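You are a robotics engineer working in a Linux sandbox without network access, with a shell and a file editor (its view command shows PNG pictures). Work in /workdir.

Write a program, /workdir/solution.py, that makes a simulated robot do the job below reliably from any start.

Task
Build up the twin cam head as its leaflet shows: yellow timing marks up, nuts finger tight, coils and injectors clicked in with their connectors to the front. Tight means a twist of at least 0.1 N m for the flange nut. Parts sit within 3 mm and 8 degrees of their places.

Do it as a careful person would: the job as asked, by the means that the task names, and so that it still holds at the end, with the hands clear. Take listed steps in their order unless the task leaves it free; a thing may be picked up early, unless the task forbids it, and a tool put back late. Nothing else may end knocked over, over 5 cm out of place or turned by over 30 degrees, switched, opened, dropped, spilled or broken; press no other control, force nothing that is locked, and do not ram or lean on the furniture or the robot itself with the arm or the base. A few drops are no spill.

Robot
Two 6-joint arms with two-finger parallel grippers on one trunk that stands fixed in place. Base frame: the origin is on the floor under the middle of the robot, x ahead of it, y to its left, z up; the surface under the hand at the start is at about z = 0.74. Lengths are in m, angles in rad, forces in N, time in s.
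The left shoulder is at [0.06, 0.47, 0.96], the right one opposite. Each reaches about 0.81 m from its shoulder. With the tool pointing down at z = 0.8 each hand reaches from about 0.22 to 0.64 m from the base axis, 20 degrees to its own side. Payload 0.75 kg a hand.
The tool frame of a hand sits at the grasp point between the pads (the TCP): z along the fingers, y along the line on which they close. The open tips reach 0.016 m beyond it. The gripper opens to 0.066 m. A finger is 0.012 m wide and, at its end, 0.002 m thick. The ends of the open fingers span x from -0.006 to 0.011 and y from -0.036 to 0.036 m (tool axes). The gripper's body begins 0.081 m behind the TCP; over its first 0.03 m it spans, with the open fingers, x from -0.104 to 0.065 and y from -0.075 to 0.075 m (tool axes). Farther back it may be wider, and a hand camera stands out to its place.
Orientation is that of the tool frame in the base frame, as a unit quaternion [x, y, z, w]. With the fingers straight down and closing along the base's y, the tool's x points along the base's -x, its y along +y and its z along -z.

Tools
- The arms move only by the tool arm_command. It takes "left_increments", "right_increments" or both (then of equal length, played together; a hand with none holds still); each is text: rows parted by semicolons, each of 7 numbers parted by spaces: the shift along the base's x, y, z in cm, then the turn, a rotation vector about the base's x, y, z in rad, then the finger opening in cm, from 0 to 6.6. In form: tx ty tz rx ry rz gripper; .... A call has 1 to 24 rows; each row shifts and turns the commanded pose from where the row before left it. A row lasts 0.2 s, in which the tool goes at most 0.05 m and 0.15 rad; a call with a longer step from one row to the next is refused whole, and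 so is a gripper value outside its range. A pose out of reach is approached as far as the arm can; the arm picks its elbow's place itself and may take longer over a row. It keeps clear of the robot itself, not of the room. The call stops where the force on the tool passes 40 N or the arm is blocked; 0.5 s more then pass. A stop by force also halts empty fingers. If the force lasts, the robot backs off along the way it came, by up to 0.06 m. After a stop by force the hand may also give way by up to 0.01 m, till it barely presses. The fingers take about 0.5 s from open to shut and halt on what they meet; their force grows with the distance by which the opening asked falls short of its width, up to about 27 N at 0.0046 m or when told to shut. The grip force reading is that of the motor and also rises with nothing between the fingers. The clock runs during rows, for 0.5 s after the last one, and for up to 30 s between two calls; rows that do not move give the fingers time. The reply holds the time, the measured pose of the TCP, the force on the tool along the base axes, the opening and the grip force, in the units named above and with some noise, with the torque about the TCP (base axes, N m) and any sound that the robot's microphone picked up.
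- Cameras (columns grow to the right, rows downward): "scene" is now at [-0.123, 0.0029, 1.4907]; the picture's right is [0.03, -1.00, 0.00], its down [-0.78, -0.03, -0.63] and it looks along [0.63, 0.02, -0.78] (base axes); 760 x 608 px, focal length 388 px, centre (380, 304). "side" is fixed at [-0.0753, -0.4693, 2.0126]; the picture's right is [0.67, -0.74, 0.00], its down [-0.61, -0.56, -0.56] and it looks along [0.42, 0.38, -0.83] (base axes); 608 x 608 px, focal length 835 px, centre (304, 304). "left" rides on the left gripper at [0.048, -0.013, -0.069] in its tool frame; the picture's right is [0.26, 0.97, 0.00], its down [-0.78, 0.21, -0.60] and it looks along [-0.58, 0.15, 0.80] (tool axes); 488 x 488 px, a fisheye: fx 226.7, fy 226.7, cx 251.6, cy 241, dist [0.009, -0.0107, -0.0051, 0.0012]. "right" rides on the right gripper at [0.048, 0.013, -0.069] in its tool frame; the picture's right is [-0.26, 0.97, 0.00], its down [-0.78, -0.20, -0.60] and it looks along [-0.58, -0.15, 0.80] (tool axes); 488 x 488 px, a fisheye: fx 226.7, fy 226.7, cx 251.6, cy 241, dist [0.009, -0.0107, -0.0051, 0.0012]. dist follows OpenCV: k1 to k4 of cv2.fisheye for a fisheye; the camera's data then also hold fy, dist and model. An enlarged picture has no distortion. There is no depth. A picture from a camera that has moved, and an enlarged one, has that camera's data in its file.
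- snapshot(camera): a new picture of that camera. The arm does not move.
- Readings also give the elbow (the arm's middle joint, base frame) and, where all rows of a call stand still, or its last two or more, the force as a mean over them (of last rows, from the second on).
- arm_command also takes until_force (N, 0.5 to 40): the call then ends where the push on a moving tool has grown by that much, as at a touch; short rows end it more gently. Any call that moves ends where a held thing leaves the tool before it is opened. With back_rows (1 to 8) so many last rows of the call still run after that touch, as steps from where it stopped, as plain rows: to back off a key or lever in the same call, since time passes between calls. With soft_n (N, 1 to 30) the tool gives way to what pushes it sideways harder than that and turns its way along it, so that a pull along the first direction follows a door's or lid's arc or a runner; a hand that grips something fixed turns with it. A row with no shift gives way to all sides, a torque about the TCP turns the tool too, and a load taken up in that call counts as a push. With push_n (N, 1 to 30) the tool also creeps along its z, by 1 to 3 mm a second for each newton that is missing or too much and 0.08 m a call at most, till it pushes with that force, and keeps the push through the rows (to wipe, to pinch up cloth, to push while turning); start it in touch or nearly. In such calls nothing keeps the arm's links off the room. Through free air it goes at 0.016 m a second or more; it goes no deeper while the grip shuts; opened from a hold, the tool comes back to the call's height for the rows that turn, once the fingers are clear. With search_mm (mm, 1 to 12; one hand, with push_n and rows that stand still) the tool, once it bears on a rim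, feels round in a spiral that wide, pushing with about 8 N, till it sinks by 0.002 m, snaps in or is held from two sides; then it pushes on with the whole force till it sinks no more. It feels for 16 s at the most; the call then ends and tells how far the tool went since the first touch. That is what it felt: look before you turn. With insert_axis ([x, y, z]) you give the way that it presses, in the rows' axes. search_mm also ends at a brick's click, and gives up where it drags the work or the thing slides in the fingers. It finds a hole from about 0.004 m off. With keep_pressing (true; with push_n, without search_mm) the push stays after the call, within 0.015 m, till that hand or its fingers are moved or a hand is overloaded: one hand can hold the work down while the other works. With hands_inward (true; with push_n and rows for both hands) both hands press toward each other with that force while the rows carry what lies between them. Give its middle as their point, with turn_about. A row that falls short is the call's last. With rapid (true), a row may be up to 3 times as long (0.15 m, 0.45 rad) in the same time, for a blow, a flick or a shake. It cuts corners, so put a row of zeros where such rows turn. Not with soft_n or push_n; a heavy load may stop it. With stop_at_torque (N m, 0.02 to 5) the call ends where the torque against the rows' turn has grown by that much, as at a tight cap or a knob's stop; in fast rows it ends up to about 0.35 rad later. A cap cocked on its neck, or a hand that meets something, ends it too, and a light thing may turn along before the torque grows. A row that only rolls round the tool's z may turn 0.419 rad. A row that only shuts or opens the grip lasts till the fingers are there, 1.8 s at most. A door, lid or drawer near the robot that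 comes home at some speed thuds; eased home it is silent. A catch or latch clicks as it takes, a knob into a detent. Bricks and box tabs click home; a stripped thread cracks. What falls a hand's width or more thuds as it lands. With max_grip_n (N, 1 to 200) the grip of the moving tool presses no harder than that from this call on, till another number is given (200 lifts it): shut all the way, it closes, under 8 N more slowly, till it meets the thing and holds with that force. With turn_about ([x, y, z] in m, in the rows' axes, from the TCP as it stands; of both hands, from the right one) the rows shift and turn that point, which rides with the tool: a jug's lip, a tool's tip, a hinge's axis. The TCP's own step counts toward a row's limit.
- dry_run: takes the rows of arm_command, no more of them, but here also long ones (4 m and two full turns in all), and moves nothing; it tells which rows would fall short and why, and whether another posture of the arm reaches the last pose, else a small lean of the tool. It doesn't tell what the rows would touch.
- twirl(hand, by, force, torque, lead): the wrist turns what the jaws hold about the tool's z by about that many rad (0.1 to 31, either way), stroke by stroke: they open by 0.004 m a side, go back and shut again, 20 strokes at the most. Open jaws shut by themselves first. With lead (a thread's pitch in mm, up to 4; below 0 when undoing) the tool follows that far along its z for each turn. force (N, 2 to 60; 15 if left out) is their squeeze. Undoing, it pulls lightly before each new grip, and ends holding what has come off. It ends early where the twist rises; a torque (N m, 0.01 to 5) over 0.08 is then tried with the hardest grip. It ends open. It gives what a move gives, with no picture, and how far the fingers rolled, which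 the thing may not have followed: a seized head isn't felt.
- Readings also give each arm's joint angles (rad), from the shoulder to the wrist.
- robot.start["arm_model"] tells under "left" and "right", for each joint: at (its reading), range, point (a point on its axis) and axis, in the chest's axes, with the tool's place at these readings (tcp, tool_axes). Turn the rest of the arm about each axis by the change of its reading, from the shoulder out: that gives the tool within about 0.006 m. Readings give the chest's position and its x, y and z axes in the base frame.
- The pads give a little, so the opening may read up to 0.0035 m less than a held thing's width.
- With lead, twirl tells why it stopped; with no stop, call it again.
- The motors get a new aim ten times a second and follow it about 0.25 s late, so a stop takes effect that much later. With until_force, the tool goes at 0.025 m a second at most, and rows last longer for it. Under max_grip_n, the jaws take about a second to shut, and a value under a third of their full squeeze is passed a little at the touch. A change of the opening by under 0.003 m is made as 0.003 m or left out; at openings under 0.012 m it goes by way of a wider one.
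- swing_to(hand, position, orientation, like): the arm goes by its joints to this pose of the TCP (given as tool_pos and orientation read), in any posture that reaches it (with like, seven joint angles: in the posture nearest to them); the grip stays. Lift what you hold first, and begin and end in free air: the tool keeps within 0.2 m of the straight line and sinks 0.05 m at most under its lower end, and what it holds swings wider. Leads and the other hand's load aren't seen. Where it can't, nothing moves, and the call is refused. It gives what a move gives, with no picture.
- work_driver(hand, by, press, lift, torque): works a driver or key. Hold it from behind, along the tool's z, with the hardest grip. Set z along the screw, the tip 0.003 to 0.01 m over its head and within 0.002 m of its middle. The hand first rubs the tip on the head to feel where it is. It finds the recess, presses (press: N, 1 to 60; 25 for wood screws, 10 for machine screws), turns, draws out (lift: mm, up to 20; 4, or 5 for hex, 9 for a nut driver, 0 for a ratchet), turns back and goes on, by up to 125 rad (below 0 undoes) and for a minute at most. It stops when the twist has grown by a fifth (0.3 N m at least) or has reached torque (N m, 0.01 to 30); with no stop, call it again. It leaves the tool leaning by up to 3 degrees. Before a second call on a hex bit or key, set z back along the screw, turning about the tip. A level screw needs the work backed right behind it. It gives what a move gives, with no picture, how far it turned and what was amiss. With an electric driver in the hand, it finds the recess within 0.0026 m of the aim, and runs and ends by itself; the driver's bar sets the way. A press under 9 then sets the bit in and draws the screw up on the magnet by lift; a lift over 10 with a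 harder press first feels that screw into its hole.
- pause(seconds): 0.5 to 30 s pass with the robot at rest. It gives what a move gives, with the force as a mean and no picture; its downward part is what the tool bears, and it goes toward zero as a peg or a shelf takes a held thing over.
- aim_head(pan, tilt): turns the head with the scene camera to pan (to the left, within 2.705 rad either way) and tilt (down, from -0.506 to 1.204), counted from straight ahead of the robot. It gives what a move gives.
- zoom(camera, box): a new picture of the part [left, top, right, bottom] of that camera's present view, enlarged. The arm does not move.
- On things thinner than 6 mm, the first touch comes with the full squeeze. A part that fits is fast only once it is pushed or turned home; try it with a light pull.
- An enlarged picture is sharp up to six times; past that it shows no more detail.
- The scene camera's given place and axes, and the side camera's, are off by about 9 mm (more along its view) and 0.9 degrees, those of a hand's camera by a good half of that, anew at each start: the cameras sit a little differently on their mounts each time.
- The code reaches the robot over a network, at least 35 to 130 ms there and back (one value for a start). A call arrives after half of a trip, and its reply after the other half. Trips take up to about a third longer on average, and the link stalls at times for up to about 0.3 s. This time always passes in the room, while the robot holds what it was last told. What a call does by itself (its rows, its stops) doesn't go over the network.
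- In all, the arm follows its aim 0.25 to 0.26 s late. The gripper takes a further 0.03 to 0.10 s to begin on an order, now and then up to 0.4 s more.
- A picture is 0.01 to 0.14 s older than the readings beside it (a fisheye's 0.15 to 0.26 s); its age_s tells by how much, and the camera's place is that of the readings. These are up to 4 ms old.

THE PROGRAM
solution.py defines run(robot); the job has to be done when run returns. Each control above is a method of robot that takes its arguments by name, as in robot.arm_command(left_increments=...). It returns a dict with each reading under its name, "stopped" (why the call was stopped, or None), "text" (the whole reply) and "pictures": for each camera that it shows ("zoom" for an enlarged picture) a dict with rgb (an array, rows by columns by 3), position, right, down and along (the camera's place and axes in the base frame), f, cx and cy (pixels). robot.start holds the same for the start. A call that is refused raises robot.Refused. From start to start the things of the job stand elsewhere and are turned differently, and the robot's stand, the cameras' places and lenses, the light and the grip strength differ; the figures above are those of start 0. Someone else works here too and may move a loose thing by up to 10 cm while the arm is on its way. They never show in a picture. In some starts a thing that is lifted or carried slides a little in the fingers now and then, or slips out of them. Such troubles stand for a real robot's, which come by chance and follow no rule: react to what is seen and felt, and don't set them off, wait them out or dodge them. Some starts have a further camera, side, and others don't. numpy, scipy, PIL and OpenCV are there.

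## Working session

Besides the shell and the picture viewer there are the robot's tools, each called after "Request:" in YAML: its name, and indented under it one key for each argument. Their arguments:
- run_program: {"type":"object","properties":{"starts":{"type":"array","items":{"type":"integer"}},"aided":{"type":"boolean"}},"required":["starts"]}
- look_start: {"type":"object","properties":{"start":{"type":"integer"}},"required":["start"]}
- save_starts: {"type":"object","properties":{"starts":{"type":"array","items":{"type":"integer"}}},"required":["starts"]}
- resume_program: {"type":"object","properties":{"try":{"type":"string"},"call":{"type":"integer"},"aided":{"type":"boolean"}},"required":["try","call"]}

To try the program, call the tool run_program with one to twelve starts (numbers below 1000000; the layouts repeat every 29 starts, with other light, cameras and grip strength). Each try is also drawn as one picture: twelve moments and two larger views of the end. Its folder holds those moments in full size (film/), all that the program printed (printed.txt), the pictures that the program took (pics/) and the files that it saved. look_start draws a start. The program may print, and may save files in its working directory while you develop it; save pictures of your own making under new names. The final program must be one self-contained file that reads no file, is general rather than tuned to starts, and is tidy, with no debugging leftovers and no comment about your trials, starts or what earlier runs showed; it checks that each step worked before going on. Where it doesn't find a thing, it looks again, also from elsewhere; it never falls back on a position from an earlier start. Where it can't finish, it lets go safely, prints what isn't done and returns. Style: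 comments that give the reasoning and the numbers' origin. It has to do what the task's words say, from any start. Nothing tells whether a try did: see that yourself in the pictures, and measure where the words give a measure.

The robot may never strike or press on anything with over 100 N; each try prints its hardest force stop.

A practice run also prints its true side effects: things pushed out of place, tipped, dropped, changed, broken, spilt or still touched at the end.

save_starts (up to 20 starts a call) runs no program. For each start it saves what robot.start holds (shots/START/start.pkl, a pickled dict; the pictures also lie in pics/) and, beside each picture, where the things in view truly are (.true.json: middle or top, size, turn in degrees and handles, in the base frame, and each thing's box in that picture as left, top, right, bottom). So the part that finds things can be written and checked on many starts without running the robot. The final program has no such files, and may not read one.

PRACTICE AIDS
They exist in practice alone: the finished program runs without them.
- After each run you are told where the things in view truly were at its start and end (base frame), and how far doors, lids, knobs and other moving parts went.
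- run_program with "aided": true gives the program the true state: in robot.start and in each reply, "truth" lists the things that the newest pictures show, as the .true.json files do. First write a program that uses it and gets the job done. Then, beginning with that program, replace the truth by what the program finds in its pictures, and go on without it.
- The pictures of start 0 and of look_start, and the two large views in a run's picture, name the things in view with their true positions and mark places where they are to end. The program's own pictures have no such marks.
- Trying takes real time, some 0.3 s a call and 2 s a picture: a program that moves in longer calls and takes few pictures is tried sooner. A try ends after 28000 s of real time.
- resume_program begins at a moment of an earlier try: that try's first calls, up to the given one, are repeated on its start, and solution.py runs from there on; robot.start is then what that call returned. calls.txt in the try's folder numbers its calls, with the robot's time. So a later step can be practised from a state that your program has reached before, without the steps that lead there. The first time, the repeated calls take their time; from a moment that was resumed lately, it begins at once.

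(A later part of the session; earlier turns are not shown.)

```bash
cd /workdir && ls && wc -l src/*.py exp/*.py && ls runs/016_start1 | head -50
```

```text
__pycache__
an1.py
an10.py
an11.py
an12.py
an2.py
an3.py
an4.py
an5.py
an6.py
an7.py
an8.py
an9.py
ansl.py
dev.py
exp
lib0.py
logwrap.py
m0.py
m1.py
m2.py
m3.py
m4.py
m5.py
m6.py
m7.py
m8.py
m9.py
mk.sh
montage.py
pics
pm.py
replay.py
runs
shots
solution.py
src
start0
t1.py
t2.py
tmp
   82 src/a_geom.py
  365 src/b_vision.py
  180 src/c_shapes.py
   51 src/d_kin.py
  321 src/e_arm.py
   34 src/f_look.py
   86 src/g_plan.py
  173 src/h_cell.py
   58 exp/common.py
   26 exp/e1.py
   18 exp/e2.py
   17 exp/e3.py
   15 exp/e4.py
   26 exp/e5.py
   43 exp/e6.py
   15 exp/e7.py
   21 exp/e8.py
   21 exp/e9.py
 1552 total
calls.txt
ck_stagedc1.pkl
film
film.png
log.pkl
log.txt
pics
printed.txt
solution.py
v001_cam.png
v002_cam.png
v003_staged.png
v004_cam.png
v005_cam.png
```

```bash
cd /workdir && cat src/a_geom.py src/b_vision.py
```

```text
import itertools

import cv2
import numpy as np
from scipy.linalg import block_diag
from scipy.spatial.transform import Rotation

# Lengths are in mm and angles in rad throughout; the robot's metres and centimetres
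# appear only where it is called.  A pose is a 4 x 4 matrix.
DEG = np.pi / 180
X, Y, Z = np.eye(3)


def unit(v):
    v = np.asarray(v, float)
    return v / np.maximum(np.linalg.norm(v, axis=-1, keepdims=True), 1e-12)


def rot(vector):
    return Rotation.from_rotvec(np.array(vector, float)).as_matrix()


def rotvec(matrix):
    return Rotation.from_matrix(matrix).as_rotvec()


def pose(position=(0, 0, 0), matrix=np.eye(3)):
    T = np.eye(4)
    T[:3, :3], T[:3, 3] = matrix, position
    return T


def shift(x=0.0, y=0.0, z=0.0):
    return pose((x, y, z))


def turn(vector):
    return pose(matrix=rot(vector))


def inv(T):
    return pose(-T[:3, :3].T @ T[:3, 3], T[:3, :3].T)


def apply(T, points):
    return np.asarray(points, float) @ T[:3, :3].T + T[:3, 3]


def from_six(v):
    return pose(v[:3], rot(v[3:]))


def to_six(T):
    return np.r_[T[:3, 3], rotvec(T[:3, :3])]


def yaw_of(T):
    return np.arctan2(T[1, 0], T[0, 0])


def wrap(angle, period=2 * np.pi):
    return (angle + period / 2) % period - period / 2


def lean_of(T):
    """Angle between a pose's z and the vertical."""
    return np.arccos(np.clip(T[2, 2], -1, 1))


def squared(matrix):
    """The rotation nearest to a matrix of rounded numbers."""
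    u, _, vt = np.linalg.svd(matrix)
    return u @ vt


def difference(A, B):
    """The shift and the turn, in the room's axes, that take pose B to pose A."""
    return np.r_[A[:3, 3] - B[:3, 3], rotvec(A[:3, :3] @ B[:3, :3].T)]


def moved(T, by):
    return pose(T[:3, 3] + by[:3], rot(by[3:]) @ T[:3, :3])


# ---------------------------------------------------------------- shapes and their fit to pictures

class Shape:
    """What a camera sees of a rigid thing: points on its sharp edges, points on the axes of
    its round faces (whose outline depends on the view) and convex solids that hide edges."""

    def __init__(self, spacing=3.0):
        self.spacing = spacing
        self.rows = []      # point, direction, length that it stands for, radius of a round face
        self.solids = []    # per solid: outward normals and offsets, middle, radius

    def line(self, a, b, radius=0.0):
        a, b = np.array(a, float), np.array(b, float)
        length = np.linalg.norm(b - a)
        n = max(2, int(round(length / self.spacing)))
        for s in (np.arange(n) + 0.5) / n:
            for r in ((radius, -radius) if radius else (0.0,)):
                self.rows.append(np.r_[a + s * (b - a), unit(b - a), length / n, r])

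    def outline(self, corners, closed=True):
        corners = list(corners)
        for a, b in zip(corners, corners[1:] + corners[:closed]):
            self.line(a, b)

    def circle(self, middle, radius, axis=Z, arc=(0, 2 * np.pi)):
        u, v = plane_axes(axis)
        span = arc[1] - arc[0]
        n = max(int(span * 2.5), int(round(span * radius / self.spacing)), 2)
        for a in arc[0] + span * (np.arange(n) + 0.5) / n:
            self.rows.append(np.r_[middle + radius * (np.cos(a) * u + np.sin(a) * v),
                                   np.cos(a) * v - np.sin(a) * u, span * radius / n, 0])

    def solid(self, ring_a, ring_b):
        """The convex body between two rings of corners, a little shrunk so that it doesn't
        hide its own visible edges."""
        a, b = np.array(ring_a, float), np.array(ring_b, float)
        corners = np.vstack([a, b])
        middle = corners.mean(0)
        normals = unit(np.vstack([np.cross(np.roll(a, -1, 0) - a, b - a),
                                  np.cross(a[1] - a[0], a[2] - a[0]), np.cross(b[1] - b[0], b[2] - b[0])]))
        normals *= np.sign(np.sum(normals * (np.vstack([a, a[0], b[0]]) - middle), 1))[:, None]
        self.solids.append((normals, (corners @ normals.T).max(0) - 0.3, middle,
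                            np.linalg.norm(corners - middle, axis=1).max()))

    def prism(self, ring, along, edges=True):
        ring = np.array(ring, float)
        self.solid(ring, ring + along)
        if edges:
            self.outline(ring)
            self.outline(ring + along)
            for p in ring:
                self.line(p, p + along)

    def box(self, xs, ys, zs, edges=True):
        self.prism(rectangle(xs, ys, zs[0]), Z * (zs[1] - zs[0]), edges)

    def slab(self, xs, ys, zs, corner):
        """A box whose upright edges are rounded: only the rim of its top is sharp."""
        for side in (0, 1):
            self.line((xs[side], ys[0] + corner, zs[1]), (xs[side], ys[1] - corner, zs[1]))
            self.line((xs[0] + corner, ys[side], zs[1]), (xs[1] - corner, ys[side], zs[1]))
        self.box(xs, ys, zs, edges=False)

    def rod(self, a, b, radius, rims=(True, True), sides=True):
        a, b = np.array(a, float), np.array(b, float)
        axis = unit(b - a)
        self.prism(polygon(a, radius, 10, axis), b - a, edges=False)
        if sides:
            self.line(a, b, radius)
        for end, wanted in zip((a, b), rims):
            if wanted:
                self.circle(end, radius, axis)

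    def done(self):
        self.rows = np.array(self.rows).reshape(-1, 8)
        return self


def plane_axes(axis):
    u = unit(np.cross(Y if abs(axis[1]) < 0.9 else Z, axis))
    return u, np.cross(axis, u)


def polygon(middle, radius, sides, axis=Z, start=0.0):
    u, v = plane_axes(axis)
    angles = start + 2 * np.pi * np.arange(sides)[:, None] / sides
    return middle + radius * (np.cos(angles) * u + np.sin(angles) * v)


def rectangle(xs, ys, z):
    return np.array([(xs[0], ys[0], z), (xs[1], ys[0], z), (xs[1], ys[1], z), (xs[0], ys[1], z)], float)


class Body:
    """A rigid thing, a hand or a camera, placed in its parent (or in the room)."""

    def __init__(self, name, T, shape=None, parent=None):
        self.name, self.T, self.shape, self.parent = name, T, shape, parent

    @property
    def world(self):
        return self.T if self.parent is None else self.parent.world @ self.T

    def rides_on(self, other):
        return self is other or (self.parent is not None and self.parent.rides_on(other))

    def attach(self, parent):
        world = self.world
        self.parent, self.T = parent, world if parent is None else inv(parent.world) @ world


class View:
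    """One picture, with the body of the camera that took it (x right, y down, z ahead)."""

    def __init__(self, picture, camera):
        self.camera = camera
        self.rgb = np.asarray(picture["rgb"])
        self.smooth = cv2.GaussianBlur(self.rgb.astype(np.float32), (0, 0), 0.7)
        self.f, self.centre = picture["f"], np.array([picture["cx"], picture["cy"]], float)
        self.dist = np.array(picture["dist"]) if picture.get("model") == "fisheye" else None
        self.size = np.array(self.rgb.shape[1::-1])

    def bent(self, angle):
        return angle * (1 + sum(k * angle ** (2 * i + 2) for i, k in enumerate(self.dist)))

    def project(self, points):
        p = apply(inv(self.camera.world), points)
        if self.dist is None:
            flat = p[..., :2] / np.maximum(p[..., 2:], 1e-3)
        else:
            off = np.maximum(np.linalg.norm(p[..., :2], axis=-1, keepdims=True), 1e-9)
            flat = p[..., :2] / off * self.bent(np.minimum(np.arctan2(off, p[..., 2:]), 1.5))
        return self.centre + self.f * flat - 0.5    # the given centre counts from the picture's corner

    def rays(self, pixels):
        flat = (np.asarray(pixels, float) + 0.5 - self.centre) / self.f
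        ahead = np.ones(flat.shape[:-1] + (1,))
        if self.dist is not None:
            angle = seen = np.linalg.norm(flat, axis=-1, keepdims=True)
            for _ in range(6):
                angle = angle + seen - self.bent(angle)
            flat, ahead = unit(flat) * np.sin(angle), np.cos(angle)
        return unit(np.concatenate([flat, ahead], -1)) @ self.camera.world[:3, :3].T

    def on_level(self, pixels, z):
        """Where these pixels' rays meet the level plane at that height."""
        eye, rays = self.camera.world[:3, 3], self.rays(pixels)
        return eye + rays * (z - eye[2]) / np.minimum(rays[..., 2:], -1e-3)

    def contains(self, pixels, margin=3):
        inside = np.all((pixels > margin) & (pixels < self.size - 1 - margin), -1)
        if self.dist is not None:       # the fisheye's picture is round
            inside &= np.linalg.norm(pixels - self.centre, axis=-1) < 0.49 * self.size[0] - margin
        return inside

    def colours(self, pixels):
        return sample(self.smooth, pixels)

    def edge_field(self, blur):
        """Each pixel's edge direction as (cos, sin) of twice its angle, so that clutter sums to zero."""
        gx, gy = (cv2.Sobel(self.smooth, cv2.CV_32F, *order) / 8 for order in ((1, 0), (0, 1)))
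        field = np.dstack([np.mean(gx * gx - gy * gy, 2), np.mean(2 * gx * gy, 2)])
        return cv2.GaussianBlur(field / (np.mean(gx * gx + gy * gy, 2, keepdims=True) + 30), (0, 0), blur)


def sample(image, pixels):
    flat = np.asarray(pixels, np.float32).reshape(-1, 2)
    padded = np.resize(flat, (len(flat) // 512 + 1, 512, 2))      # remap wants short sides
    found = cv2.remap(image, padded, None, cv2.INTER_LINEAR, borderMode=cv2.BORDER_REPLICATE)
    return found.reshape(padded.shape[0] * 512, -1)[:len(flat)].reshape(np.shape(pixels)[:-1] + (-1,))


def hidden(points, eye, bodies):
    """Which of these points some solid hides from the eye."""
    result = np.zeros(len(points), bool)
    for body in bodies:
        back = inv(body.world)
        start, local = apply(back, eye), apply(back, points)
        way = local - start
        towards = unit(way)
        for normals, offsets, middle, radius in body.shape.solids:
            miss = np.sum((middle - start) ** 2) - (towards @ (middle - start)) ** 2
            near = np.flatnonzero((miss < radius ** 2) & ~result)
            if len(near):
                rate = way[near] @ normals.T
                cross = (offsets - normals @ start) / np.where(np.abs(rate) < 1e-9, 1e-9, rate)
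                enter = np.maximum(np.where(rate < 0, cross, 0).max(1), 0)
                leave = np.minimum(np.where(rate < 0, 1, cross).min(1), 1)
                result[near] = enter < leave
    return result


def edge_points(body, view, rows):
    """The edge points of these rows of a shape, and their directions, in the room."""
    T = body.world
    points, directions = apply(T, rows[:, :3]), rows[:, 3:6] @ T[:3, :3].T
    if rows[:, 7].any():        # a round face's outline lies where the line of sight grazes it
        to_eye = view.camera.world[:3, 3] - points
        to_eye -= directions * np.sum(to_eye * directions, 1, keepdims=True)
        radius = rows[:, 7:8]
        sine = np.clip(radius / np.maximum(np.linalg.norm(to_eye, axis=1, keepdims=True), 1e-6), -1, 1)
        points = points + radius * (sine * unit(to_eye) + np.sqrt(1 - sine ** 2) * np.cross(directions, unit(to_eye)))
    return points, directions


class Edges:
    """The edges of one body that one view should show, and where the picture has them."""

    def __init__(self, view, body, obstacles):
        self.view, self.body = view, body
        points, _ = edge_points(body, view, body.shape.rows)
        self.index = np.flatnonzero(view.contains(view.project(points)))
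        self.index = self.index[~hidden(points[self.index], view.camera.world[:3, 3], obstacles)]
        self.rows = body.shape.rows[self.index]

    def place(self):
        self.points, directions = edge_points(self.body, self.view, self.rows)
        self.pixels = self.view.project(self.points)
        step = (self.view.project(self.points + 0.1 * directions) - self.pixels) / 0.1
        self.along = unit(step)
        self.across = self.along[:, ::-1] * (1, -1)
        # Points less than 5 px apart tell the same, so they share one vote.
        self.share = np.minimum(np.linalg.norm(step, axis=1) * self.rows[:, 6] / 5, 1)

    def contrast(self, reach):
        """The change of colour across each edge, at whole pixels out to the reach."""
        steps = np.arange(-reach - 1, reach + 2)[None, :, None, None]
        sides = np.array([-1.5, 0, 1.5])[None, None, :, None]
        spots = self.pixels[:, None, None] + steps * self.across[:, None, None] + sides * self.along[:, None, None]
        profile = self.view.colours(spots).mean(2)
        return np.linalg.norm(profile[:, 2:] - profile[:, :-2], axis=2) / np.sqrt(3)

    def match(self, doubt):
        """Pair each point with the picture's clearest edge within about `doubt` pixels."""
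        self.place()
        reach = int(2 * doubt) + 2
        c = self.contrast(reach)
        left, mid, right = c[:, :-2], c[:, 1:-1], c[:, 2:]
        offsets = np.arange(1 - reach, reach) + 0.5 * (left - right) / np.minimum(left - 2 * mid + right, -1e-6)
        strength = np.where((mid >= left) & (mid > right), np.clip((mid - 4) / 20, 0, 1), 0)   # grain reaches 4
        merit = strength * np.exp(-0.5 * np.minimum((offsets / doubt) ** 2, 50))
        best = (np.arange(len(c)), merit.argmax(1))
        self.offset = np.where(strength[best] > 0, offsets[best], 0)
        self.strength = strength[best]
        self.target = self.pixels + self.offset[:, None] * self.across

    def votes(self, within=1.0):
        """How much of the expected edge length was found in place, and how much was expected."""
        return np.sum(self.share * (self.strength > 0.15) * (np.abs(self.offset) < within)), np.sum(self.share)


def as_covariance(doubts):
    doubts = np.array(doubts, float)
    return doubts if doubts.ndim == 2 else np.diag(np.maximum(doubts, 1e-5) ** 2)


class Fit:
    """Moves the free bodies till the edges of the seen bodies lie on those in the pictures.

    `free` maps a body to its six doubts (shifts along and turns about its own axes) or to their
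    covariance, which also tie it to where it was believed to be.  `doubts` is the narrowing
    search in pixels.  With `seen` None, `views` maps each view to the bodies that it shows."""

    def __init__(self, views, seen, free, obstacles=(), doubts=(6, 4, 2.5, 1.5, 1, 1), ties=None):
        self.free = {body: np.linalg.inv(as_covariance(d)) for body, d in free.items()}
        self.ties = {body: body.T.copy() for body in free} | (ties or {})
        shown = views if seen is None else dict.fromkeys(views, seen)
        for i, doubt in enumerate(doubts):
            if i in (0, len(doubts) // 2):
                self.edges = [Edges(view, body, dict.fromkeys([*bodies, *obstacles]))
                              for view, bodies in shown.items() for body in bodies]
                self.edges = [e for e in self.edges if len(e.rows)]
            for e in self.edges:
                e.match(doubt)
            for _ in range(2 if free else 0):
                self.step(doubt)
        for e in self.edges:
            e.match(1.0)

    def step(self, doubt):
        bodies = list(self.free)
        normal = block_diag(*self.free.values())
        pull = normal @ np.concatenate([to_six(inv(b.T) @ self.ties[b]) for b in bodies])
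        for e in self.edges:
            points, _ = edge_points(e.body, e.view, e.rows)
            pixels = e.view.project(points)
            slope = np.stack([np.sum((e.view.project(points + 0.05 * axis) - pixels) * e.across, 1) / 0.05
                              for axis in np.eye(3)], 1)
            miss = np.sum((e.target - pixels) * e.across, 1)
            # An edge's points err together, hence a whole pixel of noise for each.
            weight = e.share * e.strength / (1 + (miss / (0.6 * doubt)) ** 2) / max(1.0, 0.5 * doubt) ** 2
            J = np.zeros((len(points), 6 * len(bodies)))
            for k, b in enumerate(bodies):
                sign = int(e.body.rides_on(b)) - int(e.view.camera.rides_on(b))
                if sign:
                    T = b.world
                    J[:, 6 * k:6 * k + 3] = sign * slope @ T[:3, :3]
                    J[:, 6 * k + 3:6 * k + 6] = sign * np.cross(points - T[:3, 3], slope) @ T[:3, :3]
            normal += J.T @ (J * weight[:, None])
            pull += J.T @ (weight * miss)
        covariance = np.linalg.inv(normal)
        change = covariance @ pull
        self.covariance = {b: covariance[6 * k:6 * k + 6, 6 * k:6 * k + 6] for k, b in enumerate(bodies)}
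        for k, b in enumerate(bodies):
            b.T = b.T @ from_six(change[6 * k:6 * k + 6])

    def votes(self, bodies=None, view=None):
        chosen = [e.votes() for e in self.edges
                  if (bodies is None or e.body in bodies) and view in (None, e.view)]
        return np.sum(chosen, 0) if chosen else np.zeros(2)

    def quality(self, bodies=None, view=None):
        """The share of the expected edges that the pictures show in place."""
        found, expected = self.votes(bodies, view)
        return found / (expected + 3)


def sweep(view, bodies, motions, blur, obstacles=()):
    """How well the picture shows the bodies after each of these small motions in the room."""
    edges = [e for e in (Edges(view, b, list(dict.fromkeys([*bodies, *obstacles]))) for b in bodies) if len(e.rows)]
    if not edges:
        return np.zeros(len(motions))
    for e in edges:
        e.place()
    points, across, share = (np.concatenate([getattr(e, name) for e in edges]) for name in ("points", "across", "share"))
    # 300 points spread evenly along the edges are plenty for a coarse score.
    chosen = np.searchsorted(np.cumsum(share), (np.arange(300) + 0.5) / 300 * share.sum())
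    points, (nx, ny) = points[chosen], across[chosen].T
    wanted = np.stack([nx * nx - ny * ny, 2 * nx * ny], 1)
    field, scores = view.edge_field(blur), []
    for part in np.array_split(np.array(motions), len(motions) // 500 + 1):
        moved = points @ part[:, :3, :3].transpose(0, 2, 1) + part[:, None, :3, 3]
        scores.append(np.sum(sample(field, view.project(moved)) * wanted, 2).mean(1))
    return np.concatenate(scores)


def cast_about(view, bodies, mover, doubts, obstacles=(), blurs=(5, 3, 2), tries=2000):
    """Put a body or a camera's carrier in the best of many poses within its doubts.  Each round
    searches more narrowly round the winner of the last."""
    root = np.linalg.cholesky(as_covariance(doubts))
    random = np.random.default_rng(tries)
    for k, blur in enumerate(blurs):
        steps = random.normal(size=(tries >> k, 6)) @ root.T * 0.4 ** k
        steps[0] = 0
        changes = np.tile(np.eye(4), (len(steps), 1, 1))
        changes[:, :3, :3], changes[:, :3, 3] = rot(steps[:, 3:]), steps[:, :3]
        motions = mover.world @ changes @ inv(mover.world)
        if view.camera.rides_on(mover):
            motions = np.linalg.inv(motions)
        mover.T = mover.T @ changes[np.argmax(sweep(view, bodies, motions, blur, obstacles))]


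def grid(reach, step):
    line = np.arange(-(reach // step), reach // step + 0.5) * step
    return [(a, b) for a in line for b in line if np.hypot(a, b) <= reach + 1e-9]


def square_up(view, bodies, carrier, reach, obstacles=(), pixels=3.0):
    """Turn the camera's carrier about the lens, by up to that angle, till the bodies line up."""
    eye = view.camera.world
    motions = [eye @ turn((a, b, 0)) @ inv(eye) for a, b in grid(reach, pixels / view.f)]
    best = motions[np.argmax(sweep(view, bodies, motions, 0.7 * pixels, obstacles))]
    carrier.T = carrier.T @ inv(carrier.world) @ inv(best) @ carrier.world
```

```bash
cd /workdir && cat src/c_shapes.py src/d_kin.py
```

```text
# ---------------------------------------------------------------- the kit
# All sizes were measured in enlarged pictures from several sides.  The head's frame stands on
# the bench under its middle: x from inlet to exhaust, y towards the sprockets' end.

DECK = 84.0         # the face with the tappet bores
SADDLE = 110.0      # the camshafts' axis, and the face that the bridges sit on
STUD_TIP = 137.5
WELL_TOP = 104.0    # the coils' tubes
BOSS_TOP = 63.0     # the injectors' bosses
TAPPET_HEIGHT, BRIDGE_HEIGHT, NUT_HEIGHT = 24.0, 18.0, 13.0
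NUT_FLATS = 12.4
BORES = [(x, y) for x in (45, -45) for y in (-62, -26, 26, 62)]
STUDS = [(x, y) for y in (-95, 95) for x in (70, -70)]
WELLS = [(0, -44), (0, 44)]
PORTS = [(-100.5, -44), (-100.5, 44)]
LABEL_X = 73.0      # the INLET and EXHAUST labels lie this far either side of the middle


def head_shape():
    s = Shape(4)
    s.slab((-95, 95), (-144.6, 144.6), (0, 7), 9)
    s.slab((-84.8, 84.8), (-107.8, 107.8), (7, DECK), 9)
    for x, y in BORES:
        s.circle((x, y, DECK), 15)
    for x, y in STUDS:
        s.rod((x, y, SADDLE), (x, y, STUD_TIP - 1), 4, rims=(False, False))
        s.circle((x, y, STUD_TIP), 3.1)
        s.circle((np.sign(x) * 84, np.sign(y) * 134, 11.7), 4.9)        # the plate's bolts
    for x, y in WELLS:
        s.rod((x, y, DECK), (x, y, WELL_TOP), 13.9, rims=(False, True))
        s.circle((x, y, WELL_TOP), 10.8)
    for x, y in PORTS:
        s.slab((-112.8, -80), (y - 21.9, y + 21.9), (24, BOSS_TOP), 7)
        s.circle((x, y, BOSS_TOP), 7.2)
        s.circle((-115.5, y, 35.2), 9, X)
    for side in (-1, 1):
        s.outline(rectangle((side * LABEL_X - 8, side * LABEL_X + 8), (-38, 38), DECK))
        ys = sorted((side * 86, side * 104))        # a bearing wall with its two saddles
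        s.box((-80, 80), ys, (DECK, 98), edges=False)
        for xs in ((-80, -57.6), (-32.4, 32.4), (57.6, 80)):
            s.box(xs, ys, (98, SADDLE), edges=False)
            s.outline(rectangle(xs, ys, SADDLE))
        for y in ys:
            s.line((-80, y, DECK), (-80, y, SADDLE))
    ys = (-118, -111)                               # the red plate, slotted for the camshafts' tails
    s.box((-66, 66), ys, (60, 99), edges=False)
    for xs in ((-66, -51.3), (-38.6, 38.6), (51.3, 66)):
        s.box(xs, ys, (99, 114.2), edges=False)
        s.outline(rectangle(xs, ys, 114.2))
    s.outline([(-66, -118, 114), (-66, -118, 60), (66, -118, 60), (66, -118, 114)], closed=False)
    s.outline([(-66, -111, 114), (-66, -111, 60), (-66, -118, 60)], closed=False)
    return s.done()


def tray_shape():
    s = Shape(5)
    s.slab((-52, 52), (-106, 106), (0, 6.4), 5)
    return s.done()


def stand_shape():
    """The stand of the coils and injectors."""
    s = Shape(5)
    s.slab((-22, 22), (-106, 106), (0, 19.2), 5)
    return s.done()


def cradle_shape():
    """The cradle of the camshafts."""
    s = Shape(5)
    s.box((-55.8, 55.8), (-100, 100), (0, 3), edges=False)
    s.outline(rectangle((-55.8, 55.8), (-100, 100), 3))
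    for ys in ((-100, -90), (90, 100)):
        s.box((-56, 56), ys, (3, 21), edges=False)
        for xs in ((-56, -44.6), (-19.4, 19.4), (44.6, 56)):
            s.box(xs, ys, (21, 33.8), edges=False)
            s.outline(rectangle(xs, ys, 33.8))
        for y in ys:
            s.line((-56, y, 3), (-56, y, 33.8))
    return s.done()


def tappet_shape():
    """Origin in the middle of its foot."""
    s = Shape(2.5)
    s.rod(0.7 * Z, (TAPPET_HEIGHT - 0.3) * Z, 13.95)
    s.circle(TAPPET_HEIGHT * Z, 10)         # the shim
    return s.done()


def camshaft_shape():
    """Origin in the middle of the coloured band, y towards the sprocket, z to the timing mark."""
    s = Shape(3)
    s.rod(-11 * Y, 11 * Y, 10.5)
    for side in (-1, 1):
        for a, b in ((11.5, 19.7), (32.3, 55.7), (68.3, 80)):
            s.rod(side * a * Y, side * b * Y, 10.4, rims=(False, False))
        s.rod(side * 80 * Y, side * 84 * Y, 14.5)                               # thrust collar
        s.rod(side * 85 * Y, side * 104.6 * Y, 11.3, rims=(False, True))        # journal
        heel = [(side * 15.2 * np.cos(a), 0, 15.2 * np.sin(a)) for a in np.linspace(-2.1, 2.1, 9)]
        nose = [(side * (6.7 * np.cos(a) - 16), 0, 6.7 * np.sin(a)) for a in np.linspace(2.1, 4.18, 4)]
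        for middle in (side * 26, side * 62):
            ring = np.array(heel + nose) + (middle - 6.3) * Y
            s.prism(ring, 12.6 * Y, edges=False)
            s.outline(ring)
            s.outline(ring + 12.6 * Y)
    s.rod(105 * Y, 118 * Y, 10.4, rims=(False, False))
    s.rod(118 * Y, 126 * Y, 28, rims=(False, False), sides=False)               # sprocket
    s.outline(rectangle((-3, 3), (117.7, 126.3), 29.3))                         # timing mark
    s.box((-4.1, 4.1), (-122, -108), (-10, 10))                                 # flat tail
    return s.done()


def bridge_shape():
    """Origin in the middle of its underside, x along it."""
    s = Shape(4)
    s.box((-80, 80), (-9, 9), (0, BRIDGE_HEIGHT), edges=False)
    s.outline(rectangle((-80, 80), (-9, 9), BRIDGE_HEIGHT))
    for end in (-1, 1):
        s.circle((end * 70, 0, BRIDGE_HEIGHT), 4.3)
        s.line((end * 80, -9, 0), (end * 80, 9, 0))
        for y in (-9, 9):
            s.line((end * 80, y, 0), (end * 80, y, BRIDGE_HEIGHT))
            s.line((end * 57, y, 0), (end * 80, y, 0))
            s.line((0, y, 0), (end * 33, y, 0))
    return s.done()


def nut_shape():
    """Origin under the flange; two of its flats face along y."""
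    s = Shape(1.8)
    ring = polygon(1.6 * Z, NUT_FLATS / np.sqrt(3), 6)
    rise = (NUT_HEIGHT - 1.6) * Z
    s.prism(ring, rise, edges=False)
    s.outline(ring + rise)
    for corner in ring:
        s.line(corner, corner + rise)
    s.circle(NUT_HEIGHT * Z, 4.3)
    s.rod(0 * Z, 1.5 * Z, 8.35, sides=False)
    return s.done()


def injector_shape():
    """Origin in the middle of its top; the connector points along -x."""
    s = Shape(2)
    s.rod(-10 * Z, 0 * Z, 6, rims=(False, True), sides=False)
    s.rod(-46 * Z, -10.4 * Z, 8.7, rims=(False, True))
    s.box((-21, -8), (-6.5, 6.5), (-26.9, -16.2))
    return s.done()


def coil_shape():
    """Origin in the middle of its top; the connector points along -x."""
    s = Shape(3)
    s.box((-14.5, 14.5), (-14.5, 14.5), (-20, -0.7), edges=False)
    s.outline(rectangle((-13, 13), (-13, 13), 0))
    s.box((-29, -14.5), (-8.5, 8.5), (-16.1, -5.5))
    s.rod(-43.5 * Z, -20 * Z, 13.35, rims=(True, False))
    s.rod(-90 * Z, -43.5 * Z, 10.5, rims=(False, False))
    return s.done()


def finger_shape(side):
    """The finger on that side of the hand's y; origin in the middle of its tip's inner edge."""
    def section(back):
        return np.array([(5.2 + 0.193 * back, side * 0.094 * back, -back),
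                         (5.2 + 0.193 * back, side * (0.4 + 0.488 * back), -back),
                         (-5.2 - 0.339 * back, side * (0.4 + 0.488 * back), -back),
                         (-5.2 - 0.339 * back, side * 0.094 * back, -back)])
    s = Shape(2)
    tip, middle, root = section(0), section(38), section(52)
    for a, b in ((tip[1], middle[1]), (tip[3], middle[3]), (tip[0], tip[3])):
        s.line(a, b)
    for x in (2.7, -8.5):       # the window in the finger
        s.line((-1.4, side * 1.8, -17.7), (x, side * 3.8, -38))
    s.solid(tip + (0, -side * 0.4, 0.4), root + (0.6, -side * 0.4, 0))
    s.solid(root, root - 45 * Z)
    return s.done()


# ---------------------------------------------------------------- kinematics

JOINTS = [0, 1, 3, 4, 5, 6]     # the readings list seven joints, of which this arm has six
DOWN = np.diag([-1.0, 1.0, -1.0])


def aim(azimuth, tilt=0.0):
    """Fingers closing level, tipped from straight down towards the azimuth."""
    return rot(azimuth * Z) @ rot(-tilt * Y) @ DOWN


class Kinematics:
    def __init__(self, model, chest):
        self.at = np.array(model["at"])[JOINTS]
        self.low, self.high = np.array(model["range"])[JOINTS].T
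        self.points = apply(chest, np.array(model["point"])[JOINTS] * 1000)
        self.axes = unit(np.array(model["axis"])[JOINTS]) @ chest[:3, :3].T
        self.crosses = np.array([np.cross(axis, np.eye(3)).T for axis in self.axes])
        self.tool = chest @ pose(np.array(model["tcp"]) * 1000, squared(np.array(model["tool_axes"]).T))
        self.shoulder = self.points[1]

    def chain(self, q):
        """The tool's pose at these joint angles, and a point on each joint's axis and its direction."""
        T, points, axes = np.eye(4), [], []
        for point, axis, K, angle in zip(self.points, self.axes, self.crosses, q - self.at):
            points.append(apply(T, point))
            axes.append(T[:3, :3] @ axis)
            R = np.eye(3) + np.sin(angle) * K + (1 - np.cos(angle)) * K @ K
            T = T @ pose(point - R @ point, R)
        return T @ self.tool, np.array(points), np.array(axes)

    def forward(self, q):
        return self.chain(q)[0]

    def jacobian(self, q):
        T, points, axes = self.chain(q)
        return T, np.hstack([np.cross(axes, T[:3, 3] - points), axes]).T

    def inverse(self, goal, q):
        """Joint angles near q that reach the goal, or None."""
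        q, weight = np.array(q, float), np.array([1, 1, 1, 200, 200, 200.0])
        for _ in range(60):
            T, J = self.jacobian(q)
            miss, J = weight * difference(goal, T), J * weight[:, None]
            if np.abs(miss).max() < 0.005:
                return q if np.all((q > self.low) & (q < self.high)) else None
            step = np.linalg.solve(J.T @ J + np.eye(6) * (0.01 + np.linalg.norm(miss)), J.T @ miss)
            q += step / max(1, np.abs(step).max() / 0.4)
        return None
```

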